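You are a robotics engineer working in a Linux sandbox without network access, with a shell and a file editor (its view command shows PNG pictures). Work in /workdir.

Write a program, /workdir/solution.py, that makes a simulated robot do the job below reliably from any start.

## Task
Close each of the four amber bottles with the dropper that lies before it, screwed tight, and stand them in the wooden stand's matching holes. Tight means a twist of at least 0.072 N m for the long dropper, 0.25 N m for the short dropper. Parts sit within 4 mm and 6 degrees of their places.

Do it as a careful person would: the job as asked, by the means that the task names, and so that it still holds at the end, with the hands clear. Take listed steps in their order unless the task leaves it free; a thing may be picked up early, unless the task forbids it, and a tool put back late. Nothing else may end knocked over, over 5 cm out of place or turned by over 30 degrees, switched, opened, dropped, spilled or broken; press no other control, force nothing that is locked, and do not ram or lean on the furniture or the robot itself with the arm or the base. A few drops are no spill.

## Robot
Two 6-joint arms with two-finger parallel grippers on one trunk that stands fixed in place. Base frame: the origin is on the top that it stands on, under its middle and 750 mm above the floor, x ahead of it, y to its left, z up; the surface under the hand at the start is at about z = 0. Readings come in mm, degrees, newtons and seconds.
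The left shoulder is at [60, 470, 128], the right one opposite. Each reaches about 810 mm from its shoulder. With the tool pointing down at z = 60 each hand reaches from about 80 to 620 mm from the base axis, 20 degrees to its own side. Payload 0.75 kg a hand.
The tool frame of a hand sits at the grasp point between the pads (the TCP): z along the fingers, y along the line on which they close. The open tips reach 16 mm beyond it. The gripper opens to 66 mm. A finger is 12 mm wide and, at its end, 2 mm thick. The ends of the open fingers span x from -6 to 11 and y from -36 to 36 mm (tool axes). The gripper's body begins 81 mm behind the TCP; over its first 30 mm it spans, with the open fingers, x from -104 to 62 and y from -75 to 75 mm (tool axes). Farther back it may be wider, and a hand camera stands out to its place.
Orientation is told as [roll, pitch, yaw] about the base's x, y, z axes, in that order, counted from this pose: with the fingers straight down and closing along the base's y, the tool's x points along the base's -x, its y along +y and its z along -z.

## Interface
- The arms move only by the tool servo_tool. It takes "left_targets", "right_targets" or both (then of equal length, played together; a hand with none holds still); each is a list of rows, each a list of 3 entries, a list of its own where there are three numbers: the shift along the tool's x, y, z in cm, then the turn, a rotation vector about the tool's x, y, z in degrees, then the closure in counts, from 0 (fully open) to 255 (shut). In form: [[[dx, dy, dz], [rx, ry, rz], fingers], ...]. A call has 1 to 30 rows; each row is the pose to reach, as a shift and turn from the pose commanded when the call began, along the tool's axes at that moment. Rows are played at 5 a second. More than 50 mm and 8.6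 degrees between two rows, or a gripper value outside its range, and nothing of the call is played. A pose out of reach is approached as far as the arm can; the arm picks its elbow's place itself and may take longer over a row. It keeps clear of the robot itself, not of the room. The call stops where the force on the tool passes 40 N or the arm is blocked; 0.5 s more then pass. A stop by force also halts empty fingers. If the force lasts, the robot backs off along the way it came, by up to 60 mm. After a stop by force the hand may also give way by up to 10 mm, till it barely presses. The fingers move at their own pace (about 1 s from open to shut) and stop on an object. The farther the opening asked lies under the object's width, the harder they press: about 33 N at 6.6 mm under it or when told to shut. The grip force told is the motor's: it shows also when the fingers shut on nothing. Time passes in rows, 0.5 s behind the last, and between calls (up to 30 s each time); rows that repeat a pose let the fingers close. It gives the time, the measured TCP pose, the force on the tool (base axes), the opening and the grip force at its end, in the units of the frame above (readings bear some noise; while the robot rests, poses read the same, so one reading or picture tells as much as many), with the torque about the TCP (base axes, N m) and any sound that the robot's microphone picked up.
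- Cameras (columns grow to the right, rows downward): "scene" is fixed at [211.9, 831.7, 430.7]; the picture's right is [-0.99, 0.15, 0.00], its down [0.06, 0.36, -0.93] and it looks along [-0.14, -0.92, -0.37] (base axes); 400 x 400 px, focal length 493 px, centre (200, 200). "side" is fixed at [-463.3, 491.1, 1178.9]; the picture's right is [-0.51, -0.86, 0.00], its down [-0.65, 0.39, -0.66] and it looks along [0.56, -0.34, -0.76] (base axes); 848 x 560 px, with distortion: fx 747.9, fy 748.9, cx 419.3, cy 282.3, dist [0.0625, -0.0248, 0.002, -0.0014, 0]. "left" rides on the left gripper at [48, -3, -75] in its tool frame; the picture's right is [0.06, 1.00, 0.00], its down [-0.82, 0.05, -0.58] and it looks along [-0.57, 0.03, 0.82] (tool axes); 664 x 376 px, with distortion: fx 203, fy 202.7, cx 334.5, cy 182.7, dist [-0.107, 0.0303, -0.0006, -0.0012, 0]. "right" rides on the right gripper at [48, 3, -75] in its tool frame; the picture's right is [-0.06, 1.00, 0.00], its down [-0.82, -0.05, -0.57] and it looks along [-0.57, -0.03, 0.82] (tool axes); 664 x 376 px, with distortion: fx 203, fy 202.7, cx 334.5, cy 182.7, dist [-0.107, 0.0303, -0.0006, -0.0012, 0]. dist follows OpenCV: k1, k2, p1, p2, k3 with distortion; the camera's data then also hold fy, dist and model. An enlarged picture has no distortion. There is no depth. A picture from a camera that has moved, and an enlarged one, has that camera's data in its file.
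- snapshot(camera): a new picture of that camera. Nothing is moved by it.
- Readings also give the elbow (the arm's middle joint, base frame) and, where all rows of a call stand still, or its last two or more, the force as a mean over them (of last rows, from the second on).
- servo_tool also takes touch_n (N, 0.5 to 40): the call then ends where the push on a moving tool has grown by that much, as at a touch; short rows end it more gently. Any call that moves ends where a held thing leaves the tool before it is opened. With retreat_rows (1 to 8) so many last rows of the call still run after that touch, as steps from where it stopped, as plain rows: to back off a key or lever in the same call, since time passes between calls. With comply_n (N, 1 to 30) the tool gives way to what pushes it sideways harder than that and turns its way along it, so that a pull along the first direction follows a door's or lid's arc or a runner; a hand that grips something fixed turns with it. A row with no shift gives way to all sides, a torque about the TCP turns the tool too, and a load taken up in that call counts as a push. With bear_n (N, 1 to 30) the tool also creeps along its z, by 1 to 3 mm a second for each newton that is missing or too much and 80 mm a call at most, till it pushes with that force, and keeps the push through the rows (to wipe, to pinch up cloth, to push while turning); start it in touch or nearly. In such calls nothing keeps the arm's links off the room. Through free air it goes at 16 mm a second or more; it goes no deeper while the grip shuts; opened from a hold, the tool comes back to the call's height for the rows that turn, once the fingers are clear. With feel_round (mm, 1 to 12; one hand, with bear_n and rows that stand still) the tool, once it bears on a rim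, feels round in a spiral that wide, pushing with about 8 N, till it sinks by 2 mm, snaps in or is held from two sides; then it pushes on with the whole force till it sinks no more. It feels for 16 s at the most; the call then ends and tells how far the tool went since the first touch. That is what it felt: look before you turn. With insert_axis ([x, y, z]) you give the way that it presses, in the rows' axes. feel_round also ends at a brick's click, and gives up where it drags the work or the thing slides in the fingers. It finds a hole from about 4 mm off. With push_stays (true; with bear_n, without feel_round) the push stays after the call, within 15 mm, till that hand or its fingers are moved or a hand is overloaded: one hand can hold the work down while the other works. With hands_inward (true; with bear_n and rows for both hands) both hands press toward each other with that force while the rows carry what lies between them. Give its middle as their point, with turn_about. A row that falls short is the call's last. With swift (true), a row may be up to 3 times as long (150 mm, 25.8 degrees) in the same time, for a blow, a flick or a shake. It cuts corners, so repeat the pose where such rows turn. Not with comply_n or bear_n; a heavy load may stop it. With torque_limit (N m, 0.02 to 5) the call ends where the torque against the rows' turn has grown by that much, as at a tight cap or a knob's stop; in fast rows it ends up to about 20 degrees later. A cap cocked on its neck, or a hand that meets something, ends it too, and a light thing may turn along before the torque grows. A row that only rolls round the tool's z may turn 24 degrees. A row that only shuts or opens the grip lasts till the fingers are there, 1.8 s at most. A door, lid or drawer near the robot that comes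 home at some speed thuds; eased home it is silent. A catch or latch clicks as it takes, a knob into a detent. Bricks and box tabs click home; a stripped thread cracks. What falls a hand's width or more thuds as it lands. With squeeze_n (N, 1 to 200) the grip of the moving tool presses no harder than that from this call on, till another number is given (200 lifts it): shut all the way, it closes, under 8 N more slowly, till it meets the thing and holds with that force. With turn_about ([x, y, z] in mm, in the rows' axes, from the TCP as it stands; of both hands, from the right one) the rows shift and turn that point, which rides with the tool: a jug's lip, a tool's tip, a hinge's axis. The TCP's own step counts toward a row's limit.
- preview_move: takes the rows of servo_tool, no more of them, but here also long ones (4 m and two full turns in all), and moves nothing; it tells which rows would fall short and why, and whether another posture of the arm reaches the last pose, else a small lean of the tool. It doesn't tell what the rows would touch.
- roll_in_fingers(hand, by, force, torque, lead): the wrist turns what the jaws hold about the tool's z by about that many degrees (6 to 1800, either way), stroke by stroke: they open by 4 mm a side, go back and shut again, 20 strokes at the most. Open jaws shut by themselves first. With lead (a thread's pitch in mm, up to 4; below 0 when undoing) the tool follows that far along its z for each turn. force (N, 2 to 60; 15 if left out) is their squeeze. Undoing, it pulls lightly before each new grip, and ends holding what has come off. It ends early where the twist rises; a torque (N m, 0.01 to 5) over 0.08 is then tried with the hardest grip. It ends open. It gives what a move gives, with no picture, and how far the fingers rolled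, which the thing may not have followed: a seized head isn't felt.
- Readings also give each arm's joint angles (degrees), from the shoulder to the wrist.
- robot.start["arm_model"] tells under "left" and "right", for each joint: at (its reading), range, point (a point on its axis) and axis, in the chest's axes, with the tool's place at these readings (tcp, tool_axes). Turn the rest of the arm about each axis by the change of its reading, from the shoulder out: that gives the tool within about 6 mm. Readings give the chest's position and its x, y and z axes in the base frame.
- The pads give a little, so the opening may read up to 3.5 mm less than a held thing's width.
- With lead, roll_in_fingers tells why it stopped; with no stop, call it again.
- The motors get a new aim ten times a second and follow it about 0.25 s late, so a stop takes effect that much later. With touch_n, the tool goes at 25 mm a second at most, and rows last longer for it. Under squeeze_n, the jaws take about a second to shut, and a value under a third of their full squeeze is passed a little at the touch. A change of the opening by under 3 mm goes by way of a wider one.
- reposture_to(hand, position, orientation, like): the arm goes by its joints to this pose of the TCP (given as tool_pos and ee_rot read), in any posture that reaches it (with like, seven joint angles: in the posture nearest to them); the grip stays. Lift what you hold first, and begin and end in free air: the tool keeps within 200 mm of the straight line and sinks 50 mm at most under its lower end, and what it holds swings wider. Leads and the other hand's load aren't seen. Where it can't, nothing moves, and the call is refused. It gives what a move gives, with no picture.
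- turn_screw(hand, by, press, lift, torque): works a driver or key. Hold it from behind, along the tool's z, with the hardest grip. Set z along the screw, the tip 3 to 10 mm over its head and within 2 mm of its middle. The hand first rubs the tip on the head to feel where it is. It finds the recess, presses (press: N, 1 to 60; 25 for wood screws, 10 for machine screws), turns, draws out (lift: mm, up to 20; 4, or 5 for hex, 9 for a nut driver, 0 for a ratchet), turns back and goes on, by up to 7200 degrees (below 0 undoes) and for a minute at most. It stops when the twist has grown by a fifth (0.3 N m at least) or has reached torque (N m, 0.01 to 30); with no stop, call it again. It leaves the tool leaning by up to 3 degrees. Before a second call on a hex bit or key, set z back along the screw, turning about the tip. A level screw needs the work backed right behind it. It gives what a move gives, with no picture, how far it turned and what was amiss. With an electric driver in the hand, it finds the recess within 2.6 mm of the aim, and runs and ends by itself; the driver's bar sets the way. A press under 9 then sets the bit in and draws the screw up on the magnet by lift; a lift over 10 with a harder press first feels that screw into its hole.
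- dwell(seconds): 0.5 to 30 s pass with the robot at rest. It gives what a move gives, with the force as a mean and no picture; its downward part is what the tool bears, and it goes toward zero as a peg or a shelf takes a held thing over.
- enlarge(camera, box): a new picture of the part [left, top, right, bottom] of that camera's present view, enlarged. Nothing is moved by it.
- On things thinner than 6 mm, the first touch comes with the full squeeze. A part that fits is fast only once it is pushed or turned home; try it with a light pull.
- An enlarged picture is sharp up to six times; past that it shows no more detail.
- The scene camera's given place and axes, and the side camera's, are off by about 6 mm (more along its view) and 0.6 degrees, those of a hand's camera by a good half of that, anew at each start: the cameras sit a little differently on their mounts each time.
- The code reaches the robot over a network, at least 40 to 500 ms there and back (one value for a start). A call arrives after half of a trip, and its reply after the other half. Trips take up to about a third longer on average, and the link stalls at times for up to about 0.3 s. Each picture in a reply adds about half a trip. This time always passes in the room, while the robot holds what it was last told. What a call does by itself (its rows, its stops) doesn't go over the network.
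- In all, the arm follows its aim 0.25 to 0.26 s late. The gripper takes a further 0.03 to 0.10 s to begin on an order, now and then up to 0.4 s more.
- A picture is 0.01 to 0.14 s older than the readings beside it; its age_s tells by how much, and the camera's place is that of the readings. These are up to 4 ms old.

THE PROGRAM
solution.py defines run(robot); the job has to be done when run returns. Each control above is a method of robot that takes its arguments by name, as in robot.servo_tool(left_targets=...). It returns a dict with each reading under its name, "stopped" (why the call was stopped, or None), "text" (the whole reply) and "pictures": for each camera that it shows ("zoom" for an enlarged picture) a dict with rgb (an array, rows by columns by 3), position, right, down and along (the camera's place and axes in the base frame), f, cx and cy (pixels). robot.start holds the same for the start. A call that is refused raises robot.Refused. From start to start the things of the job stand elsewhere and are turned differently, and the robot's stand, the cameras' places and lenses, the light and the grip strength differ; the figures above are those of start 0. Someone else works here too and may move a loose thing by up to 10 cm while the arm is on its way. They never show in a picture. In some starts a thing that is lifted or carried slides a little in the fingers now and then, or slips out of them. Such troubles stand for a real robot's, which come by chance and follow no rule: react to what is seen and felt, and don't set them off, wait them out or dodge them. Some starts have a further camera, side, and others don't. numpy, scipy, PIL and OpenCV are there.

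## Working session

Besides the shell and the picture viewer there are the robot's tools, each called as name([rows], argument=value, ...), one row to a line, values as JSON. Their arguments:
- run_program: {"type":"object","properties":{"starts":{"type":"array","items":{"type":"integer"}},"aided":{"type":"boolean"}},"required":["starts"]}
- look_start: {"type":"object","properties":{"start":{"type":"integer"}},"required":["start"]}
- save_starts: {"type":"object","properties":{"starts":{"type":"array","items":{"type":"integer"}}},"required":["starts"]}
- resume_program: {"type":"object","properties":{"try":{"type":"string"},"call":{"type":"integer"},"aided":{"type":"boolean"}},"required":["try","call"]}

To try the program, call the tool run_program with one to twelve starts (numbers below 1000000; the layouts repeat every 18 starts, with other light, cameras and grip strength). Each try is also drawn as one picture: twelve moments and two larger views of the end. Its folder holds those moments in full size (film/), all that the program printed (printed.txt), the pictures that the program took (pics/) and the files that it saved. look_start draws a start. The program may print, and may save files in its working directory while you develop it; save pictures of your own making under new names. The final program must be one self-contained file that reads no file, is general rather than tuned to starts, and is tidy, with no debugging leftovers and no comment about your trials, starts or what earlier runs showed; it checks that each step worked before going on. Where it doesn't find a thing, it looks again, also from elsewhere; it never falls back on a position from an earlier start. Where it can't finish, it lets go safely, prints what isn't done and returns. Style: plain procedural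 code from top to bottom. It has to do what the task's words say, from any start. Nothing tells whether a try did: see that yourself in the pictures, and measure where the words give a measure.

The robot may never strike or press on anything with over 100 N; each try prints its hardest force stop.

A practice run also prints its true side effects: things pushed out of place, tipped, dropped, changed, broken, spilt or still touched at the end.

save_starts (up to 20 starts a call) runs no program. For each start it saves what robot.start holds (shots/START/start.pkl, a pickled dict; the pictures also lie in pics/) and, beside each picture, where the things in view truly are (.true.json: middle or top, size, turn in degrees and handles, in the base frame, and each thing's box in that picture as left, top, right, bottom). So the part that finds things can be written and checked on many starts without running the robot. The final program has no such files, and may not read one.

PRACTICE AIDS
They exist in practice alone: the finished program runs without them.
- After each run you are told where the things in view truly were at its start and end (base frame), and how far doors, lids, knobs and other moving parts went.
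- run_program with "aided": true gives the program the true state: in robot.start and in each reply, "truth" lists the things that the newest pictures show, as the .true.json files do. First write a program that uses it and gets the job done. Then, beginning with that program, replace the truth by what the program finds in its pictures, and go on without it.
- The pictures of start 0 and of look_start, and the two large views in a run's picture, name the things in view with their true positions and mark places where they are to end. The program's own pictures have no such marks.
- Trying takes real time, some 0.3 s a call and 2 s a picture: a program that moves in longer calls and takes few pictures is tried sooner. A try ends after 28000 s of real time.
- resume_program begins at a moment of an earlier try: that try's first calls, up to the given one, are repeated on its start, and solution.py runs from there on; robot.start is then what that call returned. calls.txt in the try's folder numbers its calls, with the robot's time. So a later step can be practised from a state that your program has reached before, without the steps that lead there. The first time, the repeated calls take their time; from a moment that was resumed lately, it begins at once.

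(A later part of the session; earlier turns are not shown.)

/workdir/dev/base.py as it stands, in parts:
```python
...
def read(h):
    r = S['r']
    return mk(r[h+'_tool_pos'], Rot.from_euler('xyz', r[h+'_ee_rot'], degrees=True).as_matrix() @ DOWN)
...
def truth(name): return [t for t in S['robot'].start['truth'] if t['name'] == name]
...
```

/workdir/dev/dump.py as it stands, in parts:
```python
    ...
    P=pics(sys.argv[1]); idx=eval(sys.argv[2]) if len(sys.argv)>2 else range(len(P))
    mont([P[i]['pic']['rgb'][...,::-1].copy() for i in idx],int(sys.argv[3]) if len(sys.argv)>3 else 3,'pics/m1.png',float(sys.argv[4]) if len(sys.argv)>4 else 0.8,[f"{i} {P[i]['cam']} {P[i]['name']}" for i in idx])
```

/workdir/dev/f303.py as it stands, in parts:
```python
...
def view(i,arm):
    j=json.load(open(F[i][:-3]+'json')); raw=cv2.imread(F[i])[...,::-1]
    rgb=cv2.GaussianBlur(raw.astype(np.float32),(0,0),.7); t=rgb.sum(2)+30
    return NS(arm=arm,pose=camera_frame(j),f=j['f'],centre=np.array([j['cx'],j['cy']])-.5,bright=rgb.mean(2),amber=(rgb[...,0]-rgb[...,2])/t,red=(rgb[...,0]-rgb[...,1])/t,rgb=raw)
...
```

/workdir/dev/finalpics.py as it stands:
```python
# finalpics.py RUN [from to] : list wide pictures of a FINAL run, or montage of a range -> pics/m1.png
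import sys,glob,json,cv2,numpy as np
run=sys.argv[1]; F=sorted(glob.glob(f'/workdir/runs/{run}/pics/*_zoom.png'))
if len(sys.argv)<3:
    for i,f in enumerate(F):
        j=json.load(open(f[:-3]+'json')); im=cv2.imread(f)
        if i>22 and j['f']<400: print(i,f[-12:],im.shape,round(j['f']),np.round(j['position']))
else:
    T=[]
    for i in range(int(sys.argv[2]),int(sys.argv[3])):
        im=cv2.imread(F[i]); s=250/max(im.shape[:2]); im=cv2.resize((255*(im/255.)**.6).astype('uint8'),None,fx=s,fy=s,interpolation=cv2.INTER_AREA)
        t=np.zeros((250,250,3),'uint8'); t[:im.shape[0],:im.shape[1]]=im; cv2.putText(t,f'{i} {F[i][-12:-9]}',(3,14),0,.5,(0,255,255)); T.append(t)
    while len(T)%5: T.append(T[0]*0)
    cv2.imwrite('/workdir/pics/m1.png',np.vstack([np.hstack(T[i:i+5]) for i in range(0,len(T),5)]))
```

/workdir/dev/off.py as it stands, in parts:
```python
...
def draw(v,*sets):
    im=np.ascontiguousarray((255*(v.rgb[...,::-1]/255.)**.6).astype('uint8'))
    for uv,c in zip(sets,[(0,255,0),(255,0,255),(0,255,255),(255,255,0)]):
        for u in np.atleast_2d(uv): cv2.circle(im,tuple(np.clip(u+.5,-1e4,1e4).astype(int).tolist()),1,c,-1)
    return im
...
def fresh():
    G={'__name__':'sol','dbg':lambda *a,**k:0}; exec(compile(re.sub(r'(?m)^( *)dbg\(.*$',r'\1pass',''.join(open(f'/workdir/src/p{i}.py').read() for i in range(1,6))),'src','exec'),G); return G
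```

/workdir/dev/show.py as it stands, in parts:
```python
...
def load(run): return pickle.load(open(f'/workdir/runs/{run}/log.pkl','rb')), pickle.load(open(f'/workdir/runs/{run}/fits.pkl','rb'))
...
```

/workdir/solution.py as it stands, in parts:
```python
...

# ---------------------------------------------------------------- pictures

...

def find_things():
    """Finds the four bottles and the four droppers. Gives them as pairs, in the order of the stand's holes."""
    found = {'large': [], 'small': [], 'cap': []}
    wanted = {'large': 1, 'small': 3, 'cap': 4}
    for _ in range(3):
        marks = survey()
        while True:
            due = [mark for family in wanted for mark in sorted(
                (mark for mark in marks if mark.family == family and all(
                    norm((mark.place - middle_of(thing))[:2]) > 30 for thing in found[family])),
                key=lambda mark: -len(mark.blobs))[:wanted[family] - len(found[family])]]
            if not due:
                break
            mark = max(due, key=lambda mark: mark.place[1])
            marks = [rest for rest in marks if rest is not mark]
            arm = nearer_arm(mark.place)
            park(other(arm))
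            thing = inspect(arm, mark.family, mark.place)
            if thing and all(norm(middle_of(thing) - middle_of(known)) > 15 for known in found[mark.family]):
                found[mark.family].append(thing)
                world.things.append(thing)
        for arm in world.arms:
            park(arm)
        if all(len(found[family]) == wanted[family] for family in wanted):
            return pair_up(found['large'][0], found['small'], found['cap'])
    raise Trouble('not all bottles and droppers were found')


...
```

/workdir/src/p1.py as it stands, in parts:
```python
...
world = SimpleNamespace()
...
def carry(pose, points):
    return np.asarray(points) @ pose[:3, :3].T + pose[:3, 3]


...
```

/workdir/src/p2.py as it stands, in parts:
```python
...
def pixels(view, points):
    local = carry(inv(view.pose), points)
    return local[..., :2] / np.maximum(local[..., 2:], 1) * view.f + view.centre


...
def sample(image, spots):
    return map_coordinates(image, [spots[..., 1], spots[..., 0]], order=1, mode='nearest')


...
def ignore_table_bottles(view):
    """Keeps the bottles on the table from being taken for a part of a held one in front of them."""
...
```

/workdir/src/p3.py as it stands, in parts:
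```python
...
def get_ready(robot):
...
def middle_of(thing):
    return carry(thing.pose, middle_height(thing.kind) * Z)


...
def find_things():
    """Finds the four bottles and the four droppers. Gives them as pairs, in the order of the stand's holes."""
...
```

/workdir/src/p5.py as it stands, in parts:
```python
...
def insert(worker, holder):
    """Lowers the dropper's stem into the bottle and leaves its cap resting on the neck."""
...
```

```bash
cd /workdir && cat dev/off.py dev/replay.py; cat runs/023_start417/pics/075_zoom.json; cat dev/mock.py
```

```text
# off.py: offline access to calibrated views of a run.  G,views = load(run)
import re,sys,pickle,io,contextlib,os,numpy as np,cv2
np.set_printoptions(precision=1,suppress=True,linewidth=200)
def program():
    G={'__name__':'sol'}; exec(compile(open('/workdir/solution.py').read(),'solution.py','exec'),G); return G
def load(run,G=None,upto=44):
    G=G or program(); log=pickle.load(open(f'/workdir/runs/{run}/log.pkl','rb'))
    G['_D']['proxy']=p=G['_Proxy'](None,log,upto); G['_D']['file']=io.StringIO()
    cache=f'/workdir/runs/{run}/world.pkl'; W=G['world']
    if os.path.exists(cache): W.__dict__.update(pickle.load(open(cache,'rb'))); W.robot=p
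    else:
        H={'__name__':'sol'}; exec(compile(open(f'/workdir/dev/sol_{run[:3]}.py').read(),'old','exec'),H)
        H['_D']['proxy']=q=H['_Proxy'](None,log,60); H['_D']['file']=io.StringIO(); H['get_ready'](q); H['withdraw'](); H['survey']()
        W.__dict__.update(H['world'].__dict__); W.robot=p
        for a in W.arms: a.views=None
        pickle.dump({k:v for k,v in W.__dict__.items() if k!='robot'},open(cache,'wb'))
    G['_D']['file']=None; G['_D']['fits']=[]
    return G,log
def at(G,log,n):
    "state after call n; returns the view if it is a picture"
    G['_D']['proxy'].log=log[:n+1]
    G['note'](next(e[2] for e in log[n::-1] if 'left_ee_rot' in e[2]))
    return G['view_of'](n) if log[n][0]=='enlarge' else None
def draw(v,*sets):
    im=np.ascontiguousarray((255*(v.rgb[...,::-1]/255.)**.6).astype('uint8'))
    for uv,c in zip(sets,[(0,255,0),(255,0,255),(0,255,255),(255,255,0)]):
        for u in np.atleast_2d(uv): cv2.circle(im,tuple(np.clip(u+.5,-1e4,1e4).astype(int).tolist()),1,c,-1)
    return im
def outline(G,v,kind,pose):
    P=G['contour'](kind,(np.linalg.inv(pose)@v.pose)[:3,3])[0]; return G['pixels'](v,G['carry'](pose,P))[::3]
def cases(pattern,*fns):
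    import glob
    for f in sorted(glob.glob(f'/workdir/runs/{pattern}/cases.pkl')):
        for c in pickle.load(open(f,'rb')):
            if c.fn in fns:
                c.rgb=cv2.imdecode(c.png,1); rgb=cv2.GaussianBlur(c.rgb.astype(np.float32),(0,0),.7); t=rgb.sum(2)+30
                c.bright=rgb.mean(2); c.amber=(rgb[...,0]-rgb[...,2])/t; c.red=(rgb[...,0]-rgb[...,1])/t; c.lab=f'{c.run[:3]}/{c.run[9:]} {c.n}'
                yield c
def fresh():
    G={'__name__':'sol','dbg':lambda *a,**k:0}; exec(compile(re.sub(r'(?m)^( *)dbg\(.*$',r'\1pass',''.join(open(f'/workdir/src/p{i}.py').read() for i in range(1,6))),'src','exec'),G); return G
# replay.py RUN [upto] : runs the built solution.py on a recorded log, offline
import sys,pickle
src=open('/workdir/solution.py').read(); G={'__name__':'sol'}; exec(compile(src,'solution.py','exec'),G)
n=len(pickle.load(open(f'/workdir/runs/{sys.argv[1]}/log.pkl','rb')))-1
G['_RESUME']=(sys.argv[1],int(sys.argv[2]) if len(sys.argv)>2 else n)
try: G['run'](None)
except SystemExit as e: print(e)
pickle.dump(G['_D'].get('fits',[]),open(f'/workdir/runs/{sys.argv[1]}/fits.pkl','wb'))
{"position": [162.0, 244.3, 262.0], "right": [0.8889, 0.4569, 0.0312], "down": [0.2445, -0.5309, 0.8114], "along": [0.3872, -0.7136, -0.5836], "f": 1136.5, "cx": 190.7, "cy": 573.8, "age_s": 0.05}# smoke test of solution logic on an ideal robot with stubbed vision: python3 dev/mock.py [layouts]
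import sys,random; sys.path.insert(0,'dev')
from off import *
from types import SimpleNamespace as S
L=pickle.load(open('dev/layouts.pkl','rb')); start0=pickle.load(open('runs/015_start69/log.pkl','rb'))[0][2]
def trial(k,drop):
    G=fresh(); G['SLACK']=np.zeros(6); g=S(**G); W=g.world; rnd=random.Random(k); notes=[]
    T=[t for t in L[k] if 'dropper' in t['name']]; st=next(t for t in L[k] if 'stand' in t['name'])['centre']
    class R:
        Refused=type('Refused',(Exception,),{}); start=start0; calls=0; width={'left':66,'right':66}; empty=None
        pose={n:g.frame(start0[n+'_tool_pos'],g.Rotation.from_euler('xyz',start0[n+'_ee_rot'],degrees=True).as_matrix()@g.DOWN) for n in ('left','right')}
        def reply(s,stopped=None):
            r=dict(stopped=stopped,text='')
            for n,p in s.pose.items(): r.update({n+'_tool_pos':p[:3,3],n+'_ee_rot':g.Rotation.from_matrix(p[:3,:3]@g.DOWN).as_euler('xyz',degrees=True),n+'_gripper_width':s.width[n],n+'_torque':[0,0,.5],n+'_grasp_force':0})
            return r
        def servo_tool(s,**kw):
            s.calls+=1
            for a in W.arms:
                rows=kw.get(a.name+'_targets')
                if not rows: continue
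                assert len(rows)<=30,len(rows)
                p0=g.forward(a,a.read+g.SLACK*a.side)
                for sh,ro,gr in rows:
                    p=p0@g.frame(np.array(sh)*10,g.turn(ro))
                    if not g.within_reach(a,p,-1): notes.append(f'reach {a.name} {sys._getframe(3).f_code.co_name}/{sys._getframe(4).f_code.co_name}')
                    if g.carry(p,g.hand_points(S(load=None),38))[:,2].min()<1: notes.append('table '+sys._getframe(4).f_code.co_name)
                s.pose[a.name]=g.forward(a,g.joints_for(a,p)-g.SLACK*a.side); s.width[a.name]=max(66*(1-gr/255),0 if s.empty is a else 20)
                if gr<255 and s.empty is a: s.empty=None
            return s.reply('torque' if 'torque_limit' in kw and next(a for a in W.arms if a.load).load.turned>200 else None)
        def dwell(s,**k): return s.reply()
        def preview_move(s,**k): return dict(text='')
    robot=R(); fam=lambda t:'cap' if 'bottle' not in t['name'] else 'large' if 'large' in t['name'] else 'small'
    def mid(t): return np.array(t['centre'])-(0 if fam(t)!='cap' else (t['size'][2]/2-24.6))*g.turn((t['yaw']+90)*g.Z)[:,0]
    near=lambda p:min(T,key=lambda t:g.norm((mid(t)-p)[:2])); lost={}
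    def fit_lying(v,kind,place):
        if lost: return g.lying(kind,place,rnd.uniform(0,360)),rnd.choice([.9,.9,.9,.45])
        return g.lying(kind,place,near(place)['yaw']+90),.9
    def touch_down(arm,pose,level,lowest=None):
        goal={'seat':-12,'put_in_stand':0}.get(sys._getframe(1).f_code.co_name,level()-18); G['glide'](arm,g.raised(g.tool(arm),goal-level())); return level()
    G.update(survey=lambda:[S(family=fam(t),place=mid(t),blobs=[1,1]) for t in T],fit_lying=fit_lying,touch_down=touch_down,
        look=lambda arm,box:S(arm=arm,pose=g.tool(arm)@arm.mount),fit_shape=lambda v,kind,guess,*a,**k:(guess,.9 if kind[0]!='s' or near(guess[:3,3])['name'].startswith(kind) else .7),
        stem_contrast=lambda v,p,a,b:'long' in near(g.carry(p,15*g.Z))['name'],ignore_table_bottles=lambda v:None,fit_stem=lambda v,e,*a:(e,1),slide_of=lambda *a:0,fit_stand=lambda v,p:(p,500),
        place_stand=lambda v,a:g.frame([st[0],st[1],0],g.turn(90*g.Z)),blobs=lambda v:[S(**lost)],print=lambda s:(notes.append(s),os.environ.get("V") and print(s)))
    step=G['next_step']; todo=set(range(4)) if drop else set()
    def next_step(b,d,h):
        arm=next((a for a in W.arms if a.load),None)
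        if h in todo and arm and rnd.random()<.3:
            arm=rnd.choice([a for a in W.arms if a.load]); todo.remove(h); t=arm.load; robot.empty=arm
            for _ in range(99):
                p=np.array([rnd.uniform(130,330),rnd.uniform(-100,400),20])
                if all(g.norm((g.middle_of(o)-p)[:2])>70 for o in W.things if o.on_table): break
            lost.update(family='small' if t.kind[0]=='s' else t.kind,place=p); G['servo'](arm,np.zeros((2,2,3)))
        if d.missing and not b.missing: lost.update(family='cap',place=np.array([200,120,10.]))
        return step(b,d,h)
    G['next_step']=next_step; G['run'](robot)
    print(k,drop,robot.calls,sum(b.placed for b,d in W.pairs),[n for n in dict.fromkeys(notes) if 'lost' not in n])
for k in map(int,sys.argv[1:] or [0,17,9]):
    for drop in (0,1): trial(k,drop)
```

```bash
cd /workdir && grep -H "\] stem " runs/*/dbg.txt | head -3; sed -n 148,166p src/p3.py; find runs -name log.pkl | sed 's/_start.*//' | sort | uniq -c; ls runs/*/cases.pkl | wc -l; cat dev/cases.py 2>/dev/null || ls dev
```

```text
runs/008_start0/dbg.txt:[56 97s] stem 0.88056904 29.635105
runs/008_start0/dbg.txt:[59 99s] stem 0.4519189 26.303896
runs/008_start0/dbg.txt:[65 110s] stem 0.5372889 25.523731
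    thing = SimpleNamespace(on_table=True, missing=False, blocked=[], stem=0, dip=0,
                            dropper=None, turned=0, tight=False, placed=False)
    if family == 'cap':
        thing.kind = 'cap'
        thing.pose, share = fit_lying(look_at(arm, [place], 42), 'cap', place)
        if share > 0.45:
            view = look_at(arm, carry(thing.pose, [[0, 0, 0], [0, 0, -LONG_STEM]]), 15)
            thing.longish = stem_contrast(view, thing.pose, SHORT_STEM + 8, LONG_STEM - 10)
            dbg('stem', 1000 * thing.longish, 1000 * stem_contrast(view, thing.pose, 5, 25))
    else:
        kinds = ('large',) if family == 'large' else ('slim', 'squat')
        view = look_at(arm, carry(standing(place), [[0, 0, 0], [0, 0, height_of(kinds[0])]]), 38)
        fits = [fit_standing(view, kind, place) for kind in kinds]
        (thing.pose, share), thing.kind = max(zip(fits, kinds), key=lambda pair: pair[0][1])
        thing.slimmish = fits[0][1] - fits[-1][1]
        dbg('slimmish', thing.slimmish)
    dbg('inspect', arm.name, family, place, middle_of(thing), share, check(thing))
    return thing if share > 0.45 else None

      2 runs/005
      2 runs/006
      6 runs/007
      3 runs/008
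      1 runs/009
      5 runs/010
      3 runs/011
     11 runs/012
      1 runs/013
     10 runs/014
      6 runs/015
     12 runs/016
      9 runs/017
     10 runs/019
     11 runs/021
53
a2.py
a3.py
a4.py
a5.py
a6.py
a7.py
a8.py
a9.py
base.py
bias.py
build.sh
dump.py
e2.py
e3.py
e4.py
f303.py
f303b.py
f303c.py
f303d.py
finalpics.py
fing.pkl
fits.pkl
grab.py
heldstats.py
lag.py
lag2.py
lay.py
lay2.py
layouts.pkl
layouts.py
lean.py
lean2.py
lean3.py
lean_a.pkl
lean_b.pkl
mock.py
model.pkl
mont.py
moved.py
moves.py
off.py
order_views.py
pecks.pkl
pecks.py
prof.py
replay.py
show.py
sim_views.py
slides.py
sol_010.py
sol_011.py
sol_012.py
sol_014.py
sol_015.py
sol_016.py
sol_017.py
sol_018.py
sol_019.py
sol_020.py
sol_021.py
sol_022.py
stats.py
sub.py
t1.py
t2.py
t3.py
tilts.py
v1.py
v2.py
v3.py
v4.py
v5.py
v6.py
v7.py
v8.py
v9.py
vis.py
wrap.py
x1.py
x2.py
x3.py
```

```bash
cd /workdir && cat > dev/stems.py <<'EOF'
# stems.py RUN... : replays the survey of dev runs, saves every dropper's close views and all things' poses -> runs/RUN/stems.pkl
import sys,pickle,io,os,numpy as np,cv2
from types import SimpleNamespace as S
for run in sys.argv[1:]:
    d=f'/workdir/runs/{run}'
    if os.path.exists(d+'/stems.pkl'): continue
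    try:
        log=pickle.load(open(d+'/log.pkl','rb')); H={'__name__':'sol'}; exec(compile(open(d+'/solution.py').read(),'old','exec'),H)
        H['_D']['proxy']=q=H['_Proxy'](None,log,100); H['_D']['file']=io.StringIO(); out=[]; sc=H['stem_contrast']
        def hook(view,cap,a,b):
            r=sc(view,cap,a,b)
            if a>20:
                arm=view.arm
                out.append(S(run=run,n=view.n,png=log[view.n][2]['pictures']['zoom']['rgb'],pose=view.pose.copy(),f=view.f,centre=view.centre,cap=cap.copy(),old=r,
                  arm=S(name=arm.name,table_bright=arm.table_bright,table_amber=arm.table_amber,table_red=arm.table_red),truth=H['check'](S(kind='cap',pose=cap))))
            return r
        H['stem_contrast']=hook; H['get_ready'](q); H['withdraw'](); pairs=H['find_things']()
        things=[S(kind=t.kind,pose=t.pose,on_table=True,dropper=None,stem=t.stem) for t in H['world'].things]
        pickle.dump((out,things),open(d+'/stems.pkl','wb')); print(run,[(c.truth[1:6],round(1000*float(c.old),1)) for c in out],flush=True)
    except BaseException as e: print(run,'ERR',repr(e)[:100],flush=True)
EOF
ls runs/01[0-9]*/log.pkl runs/021*/log.pkl | grep -v 013 | cut -d/ -f2 > /tmp/list; wc -l /tmp/list; time (OMP_NUM_THREADS=1 OPENBLAS_NUM_THREADS=1 timeout 560 xargs -a /tmp/list -n 4 -P 2 python3 -W ignore dev/stems.py)
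```

```text
77 /tmp/list
010_start0 ERR KeyError('withdraw')
010_start7 ERR KeyError('withdraw')
010_start10 ERR KeyError('withdraw')
011_start1 ERR KeyError('withdraw')
011_start13 ERR KeyError('withdraw')
010_start16 ERR KeyError('withdraw')
011_start8 ERR KeyError('withdraw')
010_start4 ERR KeyError('withdraw')
012_start30 ERR AttributeError("'types.SimpleNamespace' object has no attribute 'stem'")
012_start21 ERR AttributeError("'types.SimpleNamespace' object has no attribute 'stem'")
012_start32 ERR AttributeError("'types.SimpleNamespace' object has no attribute 'stem'")
012_start24 ERR AttributeError("'types.SimpleNamespace' object has no attribute 'stem'")
012_start35 ERR AttributeError("'types.SimpleNamespace' object has no attribute 'stem'")
012_start27 ERR AttributeError("'types.SimpleNamespace' object has no attribute 'stem'")
012_start37 ERR AttributeError("'types.SimpleNamespace' object has no attribute 'stem'")
012_start29 ERR AttributeError("'types.SimpleNamespace' object has no attribute 'stem'")
012_start40 ERR AttributeError("'types.SimpleNamespace' object has no attribute 'stem'")
014_start36 ERR AttributeError("'types.SimpleNamespace' object has no attribute 'stem'")
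012_start43 ERR AttributeError("'types.SimpleNamespace' object has no attribute 'stem'")
014_start56 ERR AttributeError("'types.SimpleNamespace' object has no attribute 'stem'")
012_start49 ERR AttributeError("'types.SimpleNamespace' object has no attribute 'stem'")
014_start59 ERR AttributeError("'types.SimpleNamespace' object has no attribute 'stem'")
014_start62 ERR AttributeError("'types.SimpleNamespace' object has no attribute 'stem'")
014_start30 ERR AttributeError("'types.SimpleNamespace' object has no attribute 'stem'")
014_start84 ERR AttributeError("'types.SimpleNamespace' object has no attribute 'stem'")
014_start64 ERR AttributeError("'types.SimpleNamespace' object has no attribute 'stem'")
014_start69 ERR AttributeError("'types.SimpleNamespace' object has no attribute 'stem'")
015_start109 ERR AttributeError("'types.SimpleNamespace' object has no attribute 'stem'")
015_start111 ERR AttributeError("'types.SimpleNamespace' object has no attribute 'stem'")
014_start70 ERR AttributeError("'types.SimpleNamespace' object has no attribute 'stem'")
014_start72 ERR AttributeError("'types.SimpleNamespace' object has no attribute 'stem'")
015_start112 ERR AttributeError("'types.SimpleNamespace' object has no attribute 'stem'")
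015_start113 ERR AttributeError("'types.SimpleNamespace' object has no attribute 'stem'")
016_start128 ERR AttributeError("'types.SimpleNamespace' object has no attribute 'stem'")
016_start130 ERR AttributeError("'types.SimpleNamespace' object has no attribute 'stem'")
015_start69 ERR AttributeError("'types.SimpleNamespace' object has no attribute 'stem'")
016_start132 ERR AttributeError("'types.SimpleNamespace' object has no attribute 'stem'")
015_start72 ERR AttributeError("'types.SimpleNamespace' object has no attribute 'stem'")
016_start134 ERR AttributeError("'types.SimpleNamespace' object has no attribute 'stem'")
016_start126 ERR AttributeError("'types.SimpleNamespace' object has no attribute 'stem'")
016_start135 ERR AttributeError("'types.SimpleNamespace' object has no attribute 'stem'")
016_start140 ERR AttributeError("'types.SimpleNamespace' object has no attribute 'stem'")
016_start136 ERR AttributeError("'types.SimpleNamespace' object has no attribute 'stem'")
016_start143 ERR AttributeError("'types.SimpleNamespace' object has no attribute 'stem'")
016_start137 ERR AttributeError("'types.SimpleNamespace' object has no attribute 'stem'")
016_start161 ERR AttributeError("'types.SimpleNamespace' object has no attribute 'stem'")
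016_start139 ERR AttributeError("'types.SimpleNamespace' object has no attribute 'stem'")
017_start126 [('long ', 36.1), ('short', 0.5), ('short', 0.5), ('short', 0.8)]
017_start128 [('long ', 36.0), ('short', 0.9), ('short', 0.6), ('short', 0.7)]
017_start137 [('long ', 43.0), ('short', 0.7), ('short', 0.6), ('short', 0.8)]
017_start130 [('long ', 45.3), ('short', 0.7), ('short', 0.6), ('short', 0.8)]
017_start140 [('long ', 75.5), ('short', 0.8), ('short', 0.8), ('short', 0.7)]
017_start134 [('long ', 51.4), ('short', 0.7), ('short', 0.7), ('short', 0.5)]
017_start143 [('long ', 20.9), ('short', 0.7), ('short', 2.6), ('short', 0.9)]
017_start136 [('short', 0.8), ('long ', 79.2), ('short', 1.0), ('short', 0.5)]
017_start161 [('long ', 31.3), ('short', 0.9), ('short', 2.4), ('short', 1.8)]
019_start211 [('long ', 53.4), ('short', 0.9), ('short', 0.8), ('short', 0.6)]
019_start216 [('long ', 68.1), ('short', 0.8), ('short', 0.5), ('short', 0.8)]
019_start213 [('long ', 16.1), ('short', 0.7), ('short', 0.7), ('short', 0.5)]
019_start217 [('long ', 39.1), ('short', 0.9), ('short', 0.8), ('short', 0.6)]
019_start214 [('long ', 68.4), ('short', 5.4), ('short', 1.1), ('short', 0.7)]
019_start231 [('long ', 32.5), ('short', 0.8), ('short', 0.6), ('short', 0.9)]
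019_start215 [('long ', 28.1), ('short', 1.2), ('short', 2.4), ('short', 0.8)]
019_start232 [('long ', 29.9), ('short', 2.3), ('short', 0.9), ('short', 0.8)]
019_start235 [('long ', 43.1), ('short', 0.9), ('short', 0.9), ('short', 0.5)]
021_start303 [('long ', 20.9), ('short', 0.6), ('short', 0.9), ('short', 1.0)]
019_start237 [('long ', 50.4), ('short', 1.0), ('short', 19.3), ('short', 0.5)]
021_start309 [('long ', 65.1), ('short', 0.8), ('short', 10.0), ('short', 0.6)]
021_start212 [('long ', 52.4), ('short', 0.9), ('short', 0.6), ('short', 1.0)]
021_start321 [('long ', 30.8), ('short', 0.7), ('short', 0.8), ('short', 1.0)]
021_start230 [('long ', 68.4), ('short', 0.8), ('short', 0.9), ('short', 1.0)]
021_start322 [('long ', 57.4), ('short', 2.9), ('short', 0.9), ('short', 0.7)]
021_start323 [('long ', 30.1), ('short', 0.9), ('short', 2.4), ('short', 0.8)]
021_start332 [('long ', 58.5), ('short', 0.8), ('short', 0.5), ('short', 0.7)]
021_start324 [('long ', 69.4), ('short', 0.7), ('short', 0.6), ('short', 0.7)]
021_start325 [('long ', 27.2), ('short', 0.9), ('short', 0.8), ('short', 0.6)]
021_start327 [('long ', 28.8), ('short', 0.7), ('short', 17.6), ('short', 0.6)]
real	5m22.706s
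user	10m5.880s
sys	0m5.537s
```

```bash
cd /workdir && sed -i "s/stem=t.stem)/stem=getattr(t,'stem',0))/" dev/stems.py && grep -v '^01[01]' /tmp/list > /tmp/list2 && time (OMP_NUM_THREADS=1 OPENBLAS_NUM_THREADS=1 timeout 560 xargs -a /tmp/list2 -n 4 -P 2 python3 -W ignore dev/stems.py)
```

```text
012_start30 [('long ', 26.1), ('short', 0.6), ('short', 0.7), ('short', 0.7)]
012_start21 [('long ', 60.1), ('short', 0.9), ('short', 7.7), ('short', 0.4)]
012_start32 [('long ', 64.6), ('short', 0.7), ('short', 0.7), ('short', 0.7)]
012_start24 [('long ', 33.4), ('short', 0.8), ('short', 0.6), ('short', 0.5)]
012_start35 [('long ', 27.7), ('short', 0.8), ('short', 2.4), ('short', 1.0)]
012_start27 [('long ', 26.2), ('short', 0.8), ('short', 0.7), ('short', 0.7)]
012_start37 [('long ', 29.9), ('short', 0.6), ('short', 0.6), ('short', 0.6)]
012_start29 [('long ', 27.5), ('short', 0.7), ('short', 0.5), ('short', 0.6)]
014_start36 [('long ', 43.3), ('short', 1.0), ('short', 0.5), ('short', 0.4)]
012_start40 [('long ', 39.5), ('short', 0.6), ('short', 0.7), ('short', 0.7)]
012_start43 [('long ', 65.7), ('short', 0.6), ('short', 0.7), ('short', 0.9)]
014_start56 [('long ', 29.0), ('short', 1.0), ('short', 0.7), ('short', 0.7)]
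012_start49 [('long ', 68.9), ('short', 1.0), ('short', 0.9), ('short', 0.7)]
014_start59 [('long ', 34.8), ('short', 1.0), ('short', 1.2), ('short', 0.6)]
014_start62 [('long ', 88.0), ('short', 1.0), ('short', 0.9), ('short', 0.5)]
014_start30 [('long ', 26.2), ('short', 0.6), ('short', 0.7), ('short', 0.6)]
014_start64 [('short', 0.5), ('long ', 82.3), ('short', 1.0), ('short', 0.8)]
014_start84 [('long ', 17.8), ('short', 0.7), ('short', 0.7), ('short', 0.6)]
014_start69 [('long ', 37.9), ('short', 0.7), ('short', 0.7), ('short', 0.6)]
015_start109 [('long ', 35.7), ('short', 0.6), ('short', 0.6), ('short', 0.5)]
014_start70 [('long ', 62.2), ('short', 3.8), ('short', 0.7), ('short', 0.6)]
015_start111 [('long ', 59.8), ('short', 0.8), ('short', 12.1), ('short', 0.6)]
014_start72 [('long ', 86.4), ('short', 0.8), ('short', 0.5), ('short', 0.8)]
015_start112 [('long ', 47.4), ('short', 0.6), ('short', 0.8), ('short', 0.7)]
015_start113 [('long ', 18.7), ('short', 0.7), ('short', 0.9), ('short', 0.5)]
016_start128 ERR AttributeError("'types.SimpleNamespace' object has no attribute 'stem'")
015_start69 [('long ', 38.1), ('short', 0.6), ('short', 0.6), ('short', 0.8)]
016_start130 ERR AttributeError("'types.SimpleNamespace' object has no attribute 'stem'")
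015_start72 [('long ', 86.6), ('short', 0.9), ('short', 0.6), ('short', 0.7)]
016_start132 ERR AttributeError("'types.SimpleNamespace' object has no attribute 'stem'")
016_start134 ERR AttributeError("'types.SimpleNamespace' object has no attribute 'stem'")
016_start126 ERR AttributeError("'types.SimpleNamespace' object has no attribute 'stem'")
016_start135 ERR AttributeError("'types.SimpleNamespace' object has no attribute 'stem'")
016_start140 ERR AttributeError("'types.SimpleNamespace' object has no attribute 'stem'")
016_start136 ERR AttributeError("'types.SimpleNamespace' object has no attribute 'stem'")
016_start143 ERR AttributeError("'types.SimpleNamespace' object has no attribute 'stem'")
016_start137 ERR AttributeError("'types.SimpleNamespace' object has no attribute 'stem'")
016_start161 ERR AttributeError("'types.SimpleNamespace' object has no attribute 'stem'")
016_start139 ERR AttributeError("'types.SimpleNamespace' object has no attribute 'stem'")
real	2m59.618s
user	5m45.997s
sys	0m2.999s
```

```bash
cd /workdir && cat > dev/stems23.py <<'EOF'
# the same data from a FINAL run's pictures (cameras uncalibrated): replays look_round with the recorded pictures, poses taken from them
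import sys,glob,json; sys.path.insert(0,'dev')
from off import *
from types import SimpleNamespace as S
start0=pickle.load(open('runs/015_start69/log.pkl','rb'))[0][2]
for run in sys.argv[1:]:
    G=fresh(); g=S(**G); F=sorted(glob.glob(f'runs/{run}/pics/*_zoom.png')); it=iter(F); out=[]; W=g.world
    st=dict(start0); st['pictures']={}
    for n in ('left','right'):
        j=json.load(open(f'runs/{run}/pics/000_{n}.json')); j['rgb']=cv2.imread(f'runs/{run}/pics/000_{n}.png')[...,::-1]; st['pictures'][n]=j
    last={}
    def enlarge(**k):
        f=next(it); j=json.load(open(f[:-3]+'json')); j['rgb']=np.ascontiguousarray(cv2.imread(f)[...,::-1]); last.update(f=f,rgb=j['rgb']); return dict(pictures=dict(zoom=j))
    g.get_ready(S(start=start0,enlarge=enlarge))
    for a in W.arms:
        p=st['pictures'][a.name]; a.lens=np.array([[p['f'],0,p['cx']],[0,p.get('fy',p['f']),p['cy']],[0,0,1]])
    for n in ('swing','travel','park','go_see'): G[n]=lambda *a,**k:None
    sc=G['stem_contrast']
    def hook(view,cap,a,b):
        r=sc(view,cap,a,b); arm=view.arm
        out.append(S(run=run,n=int(last['f'][-12:-9]),png=cv2.imencode('.png',last['rgb'])[1],pose=view.pose.copy(),f=view.f,centre=view.centre,cap=cap.copy(),old=r,
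                  arm=S(name=arm.name,table_bright=arm.table_bright,table_amber=arm.table_amber,table_red=arm.table_red),truth='<?    '))
        return r
    G['stem_contrast']=hook
    try: g.find_things()
    except BaseException as e: print(run,'ERR',repr(e)); continue
    L=pickle.load(open('dev/layouts.pkl','rb'))[int(run.split('start')[1])%18]; lg=next(t for t in L if t['name'].startswith('long'))
    best=min(out,key=lambda c:g.norm((g.carry(c.cap,-25*g.Z)-lg['centre'])[:2]))
    for c in out: c.truth='<long ' if c is best else '<short'
    pickle.dump((out,[S(kind=t.kind,pose=t.pose,on_table=True,dropper=None,stem=t.stem) for t in W.things]),open(f'runs/{run}/stems.pkl','wb'))
    print(run,[(c.n,c.truth[1:6],round(1000*float(c.old),1)) for c in out],[(t.kind,g.middle_of(t)[:2].round()) for t in W.things])
EOF
python3 -W ignore dev/stems23.py 023_start417 023_start412 023_start413 023_start414 023_start415 023_start416
```

```text
023_start417 [(65, 'long ', 31.2), (69, 'short', 0.9), (75, 'short', 40.9), (85, 'short', 0.6)] [('large', array([282., 342.])), ('cap', array([185., 277.])), ('cap', array([355., 245.])), ('slim', array([275., 186.])), ('cap', array([226., 114.])), ('squat', array([274., 110.])), ('squat', array([231., -54.])), ('cap', array([278., -89.]))]
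023_start412 [(60, 'long ', 59.3), (66, 'short', 1.5), (72, 'short', 0.8), (80, 'short', 0.6)] [('cap', array([196., 372.])), ('large', array([199., 282.])), ('cap', array([381., 254.])), ('slim', array([299.,  58.])), ('cap', array([187.,  48.])), ('squat', array([111.,  40.])), ('cap', array([239., -25.])), ('squat', array([ 307., -116.]))]
023_start413 [(63, 'long ', 22.6), (69, 'short', 0.7), (72, 'short', 2.7), (76, 'short', 0.7)] [('large', array([420., 427.])), ('cap', array([262., 384.])), ('slim', array([206., 221.])), ('cap', array([294., 212.])), ('cap', array([146.,  53.])), ('cap', array([250.,  47.])), ('squat', array([310., -40.])), ('squat', array([ 86., -45.]))]
023_start414 [(65, 'long ', 70.8), (71, 'short', 1.0), (74, 'short', 0.5), (82, 'short', 0.7)] [('squat', array([216., 357.])), ('slim', array([282., 280.])), ('cap', array([129., 245.])), ('large', array([ 62., 204.])), ('cap', array([180., 129.])), ('cap', array([278., 110.])), ('squat', array([128.,   9.])), ('cap', array([ 169., -104.]))]
023_start415 [(63, 'long ', 42.3), (69, 'short', 0.8), (75, 'short', 0.8), (82, 'short', 0.5)] [('cap', array([187., 341.])), ('large', array([100., 308.])), ('cap', array([371., 281.])), ('slim', array([267., 244.])), ('cap', array([350., 189.])), ('squat', array([406.,   8.])), ('cap', array([274.,   0.])), ('squat', array([247., -72.]))]
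023_start416 [(69, 'long ', 29.7), (73, 'short', 0.6), (76, 'short', 0.6), (84, 'short', 0.6)] [('slim', array([330., 444.])), ('large', array([184., 356.])), ('cap', array([238., 298.])), ('cap', array([291., 238.])), ('cap', array([239., 118.])), ('squat', array([175., -12.])), ('cap', array([330., -53.])), ('squat', array([ 384., -137.]))]
```

```bash
cd /workdir && cat > dev/stems2.py <<'EOF'
import sys,glob; sys.path.insert(0,'dev')
from off import *
from types import SimpleNamespace as S
from scipy.ndimage import gaussian_filter1d
G=fresh(); g=S(**G); R=[]; T=[]
def contrast(view,cap,mode):
    along, across = np.meshgrid(np.arange(44, 79.5, 0.5), np.arange(-12, 12, 0.2), indexing='ij'); best=0
    for swerve in np.radians(np.arange(-3, 3.1, 0.5)):
        spots = g.pixels(view, g.carry(cap, np.stack([0 * along, across + swerve * along, -along], axis=-1)))
        strip = np.log(g.sample(view.bright, spots) + 5)
        detail = gaussian_filter1d(strip, 1) - gaussian_filter1d(strip, 8)
        if mode: detail=detail*(1-g.sample(view.ignored,spots))
        best = max(best, np.std(np.median(detail,axis=0)[np.abs(across[0]) < 4.6]))
    return 1000*best, g.sample(view.ignored,spots)[:,40:80].mean()
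for f in sorted(glob.glob('runs/*/stems.pkl')):
    out,things=pickle.load(open(f,'rb')); g.world.things=things
    for c in out:
        c.rgb=cv2.imdecode(c.png,1); rgb=cv2.GaussianBlur(c.rgb.astype(np.float32),(0,0),.7); t=rgb.sum(2)+30
        c.bright=rgb.mean(2); c.amber=(rgb[...,0]-rgb[...,2])/t; c.red=(rgb[...,0]-rgb[...,1])/t; c.ignored=np.zeros_like(t)
        g.ignore_table_bottles(c); new,hid=contrast(c,c.cap,1); R.append((c.truth[1:6],new,1000*c.old,hid,c.run,c.n))
        if (c.truth[1]=='s' and max(new,1000*c.old)>4) or (c.truth[1]=='l' and (hid>.1 or new<18)):
            im=draw(c,g.pixels(c,g.carry(c.cap,-np.arange(44,80,4)[:,None]*g.Z))); im[...,2]=np.maximum(im[...,2],(cv2.morphologyEx(c.ignored,cv2.MORPH_GRADIENT,np.ones((3,3)))*255).astype('uint8'))
            im=cv2.resize(im,(320,181),interpolation=cv2.INTER_AREA); cv2.putText(im,f'{c.run[9:]} {c.truth[1:6]} {1000*c.old:.0f}>{new:.1f}',(3,14),0,.5,(0,255,255)); T.append(im)
L=sorted(r for r in R if r[0]=='long '); Sx=sorted(r for r in R if r[0]=='short')
print(len(L),len(Sx))
for r in L[:6]+Sx[-8:]: print(r[0],*np.round(r[1:4],2),*r[4:])
while len(T)%4: T.append(T[0]*0)
cv2.imwrite('pics/m1.png',np.vstack([np.hstack(T[i:i+4]) for i in range(0,len(T),4)]))
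EOF
python3 -W ignore dev/stems2.py
```

```text
63 189
long  16.12 16.12 0.0 019_start213 50
long  17.75 17.75 0.0 014_start84 50
long  18.75 18.75 0.0 015_start113 50
long  20.92 20.92 0.0 017_start143 50
long  20.94 20.94 0.0 021_start303 50
long  22.55 22.55 0.0 023_start413 63
short 2.39 2.39 0.0 012_start35 58
short 2.44 2.44 0.0 021_start323 58
short 2.44 2.44 0.0 019_start215 58
short 2.59 2.59 0.0 017_start143 58
short 2.74 2.74 0.0 023_start413 72
short 2.88 2.88 0.0 021_start322 53
short 3.84 3.84 0.0 014_start70 53
short 5.37 5.37 0.0 019_start214 53
```

View /workdir/pics/m1.png

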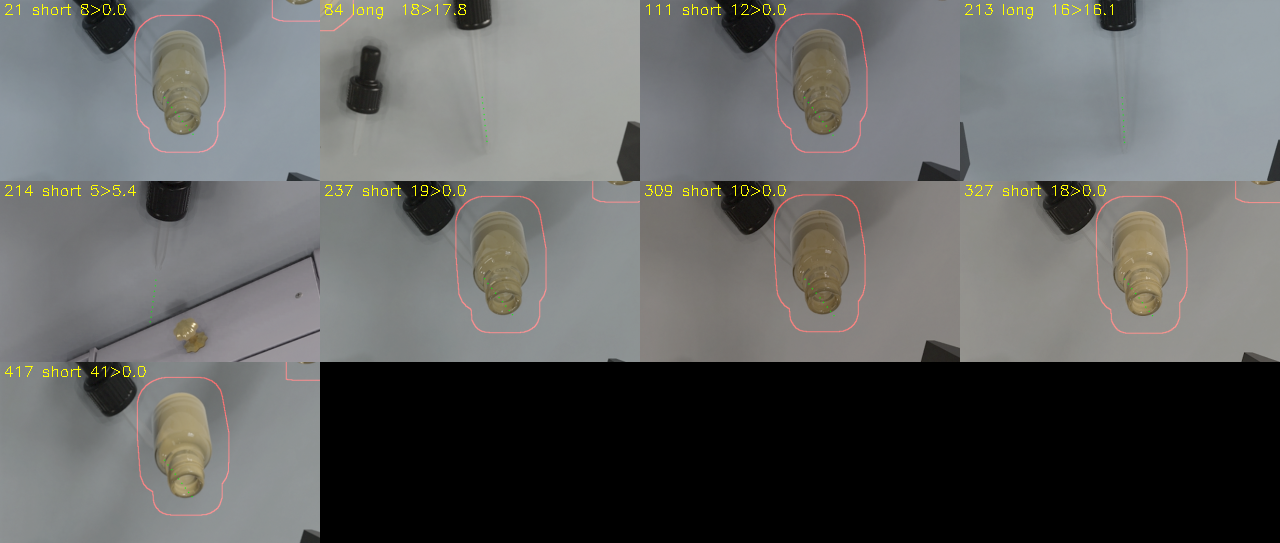

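```bash
cd /workdir; awk '$2>610' runs/023_start417/calls.txt | awk '{printf "%s:%s%s ", $1,$2,substr($4,1,1)} END{print ""}'; python3 - <<'EOF'
import glob,json,numpy as np
F=sorted(glob.glob('runs/023_start417/pics/*_zoom.json'))
for i,f in enumerate(F):
    if i>=62:
        j=json.load(open(f)); print(i,f[-13:-10],np.round(j['position']),np.round(j['along'],2),np.round(j['right'],2))
print(len(F))
EOF
python3 dev/finalpics.py 023_start417 71 96
```

```text
311:610.3s 312:610.8e 313:615.0s 314:616.7s 315:617.2e 316:617.9e 317:619.8s 318:621.4s 319:623.0s 320:624.5s 321:625.0e 322:625.7e 323:627.8s 324:629.4s 325:631.0s 326:632.5s 327:633.0e 328:633.7e 329:635.8s 330:637.4s 331:639.0s 332:640.5s 333:641.0e 334:641.8e 335:644.1s 336:646.6s 337:648.6s 338:652.6s 339:653.0e 340:655.5s 341:656.0e 342:660.2s 343:662.2s 344:663.7s 345:664.2e 346:665.0e 347:667.0s 348:668.6s 349:669.1e 350:669.8e 351:671.9s 352:673.9s 353:676.6s 354:678.6s 355:680.0s 356:682.0s 357:684.2s 358:686.2s 359:689.9s 360:690.4e 361:692.9s 362:693.3e 363:697.5s 364:699.5s 365:700.0e 366:700.7e 367:702.8s 368:704.3s 369:705.5s 370:707.1s 371:707.5e 372:708.3e 373:709.8s 374:711.0s 375:712.1s 376:713.3s 377:713.8e 378:714.5e 379:716.0s 380:717.2s 381:718.4s 382:719.5s 383:720.0e 384:720.7e 385:723.1s 386:724.4s 387:726.4s 388:730.2s 389:735.6s 390:740.0s 391:740.4e 392:742.6s 393:744.4s 394:745.9s 395:747.8s 396:750.8s 397:752.8s 398:754.3s 399:756.5s 400:757.0e 401:759.2s 402:760.9s 403:762.5s 404:764.5s 405:767.4s 406:769.4s 407:771.0s 408:773.1s 409:773.6e 410:775.6s 411:777.5s 412:780.5s 413:782.5s 414:784.0s 415:786.2s 416:786.7e 417:788.9s 418:790.7s 419:792.2s 420:794.2s 421:797.2s 422:799.1s 423:800.7s 424:802.9s 425:803.3e 426:805.5s 427:807.5s 428:808.9s 
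62 337 [145. 287. 147.] [ 0.58 -0.09 -0.81] [0.2  0.98 0.04]
63 345 [ 249. -383.  169.] [-0.01  0.82  0.58] [-1.   -0.04  0.05]
64 349 [165.  78. 333.] [ 0.76 -0.33 -0.55] [-0.37 -0.93  0.04]
65 357 [ 249. -385.  174.] [-0.02  0.8   0.6 ] [-1.   -0.05  0.03]
66 359 [167.  79. 331.] [ 0.76 -0.33 -0.56] [-0.37 -0.93  0.05]
67 362 [250. -28. 112.] [-0.01  0.83  0.56] [-1.   -0.04  0.03]
68 363 [168.  76. 314.] [ 0.76 -0.33 -0.56] [-0.37 -0.93  0.05]
69 368 [249. -27. 112.] [-0.02  0.83  0.56] [-1.   -0.04  0.03]
70 369 [163.  68. 308.] [ 0.79 -0.38 -0.48] [-0.38 -0.92  0.09]
71 374 [251. -28. 109.] [-0.01  0.83  0.56] [-1.   -0.03  0.03]
72 375 [163.  72. 290.] [ 0.85 -0.37 -0.36] [-0.38 -0.92  0.06]
73 381 [250. -28. 108.] [-0.01  0.83  0.55] [-1.   -0.04  0.03]
74 382 [160.  70. 271.] [ 0.89 -0.41 -0.19] [-0.4  -0.91  0.1 ]
75 387 [ 250. -384.  169.] [-0.02  0.81  0.59] [-1.   -0.04  0.03]
76 389 [146.  88. 276.] [ 0.9  -0.42 -0.02] [-0.42 -0.9   0.08]
77 393 [251. -24. 105.] [-0.01  0.83  0.55] [-1.   -0.04  0.03]
78 394 [160.  76. 252.] [ 0.9  -0.43 -0.01] [-0.43 -0.9   0.11]
79 397 [251. -24. 101.] [-0.01  0.84  0.54] [-1.   -0.04  0.03]
80 398 [162.  75. 231.] [ 0.89 -0.43  0.15] [-0.45 -0.89  0.12]
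81 409 [ 248. -382.  172.] [-0.03  0.83  0.55] [-1.   -0.05  0.03]
82 411 [149.  86. 242.] [ 0.86 -0.4   0.32] [-0.45 -0.89  0.09]
83 414 [253. -36. 121.] [-0.03  0.91  0.42] [-1.   -0.03  0.01]
84 415 [164.  66. 218.] [ 0.86 -0.41  0.31] [-0.46 -0.88  0.1 ]
85 420 [260. -39. 120.] [0.   0.91 0.42] [-1.   -0.01  0.02]
86 421 [173.  70. 201.] [ 0.8  -0.4   0.46] [-0.48 -0.87  0.09]
87 427 [263. -39. 120.] [0.01 0.91 0.42] [-1.   -0.    0.02]
88 428 [175.  69. 200.] [ 0.79 -0.39  0.46] [-0.48 -0.87  0.08]
89 433 [269. -42. 121.] [0.02 0.91 0.42] [-1.    0.01  0.02]
90 434 [182.  66. 200.] [ 0.79 -0.38  0.48] [-0.47 -0.88  0.08]
91 441 [220.  17. 178.] [-0.54  0.09 -0.83] [-0.03  0.99  0.13]
92 451 [220.  17. 182.] [-0.54  0.09 -0.83] [-0.03  0.99  0.13]
93 460 [222.  18. 179.] [-0.54  0.09 -0.83] [-0.04  0.99  0.13]
94 467 [223.  15. 178.] [-0.55  0.09 -0.83] [-0.04  0.99  0.13]
95 477 [219.  18. 181.] [-0.54  0.09 -0.83] [-0.03  0.99  0.13]
96
```

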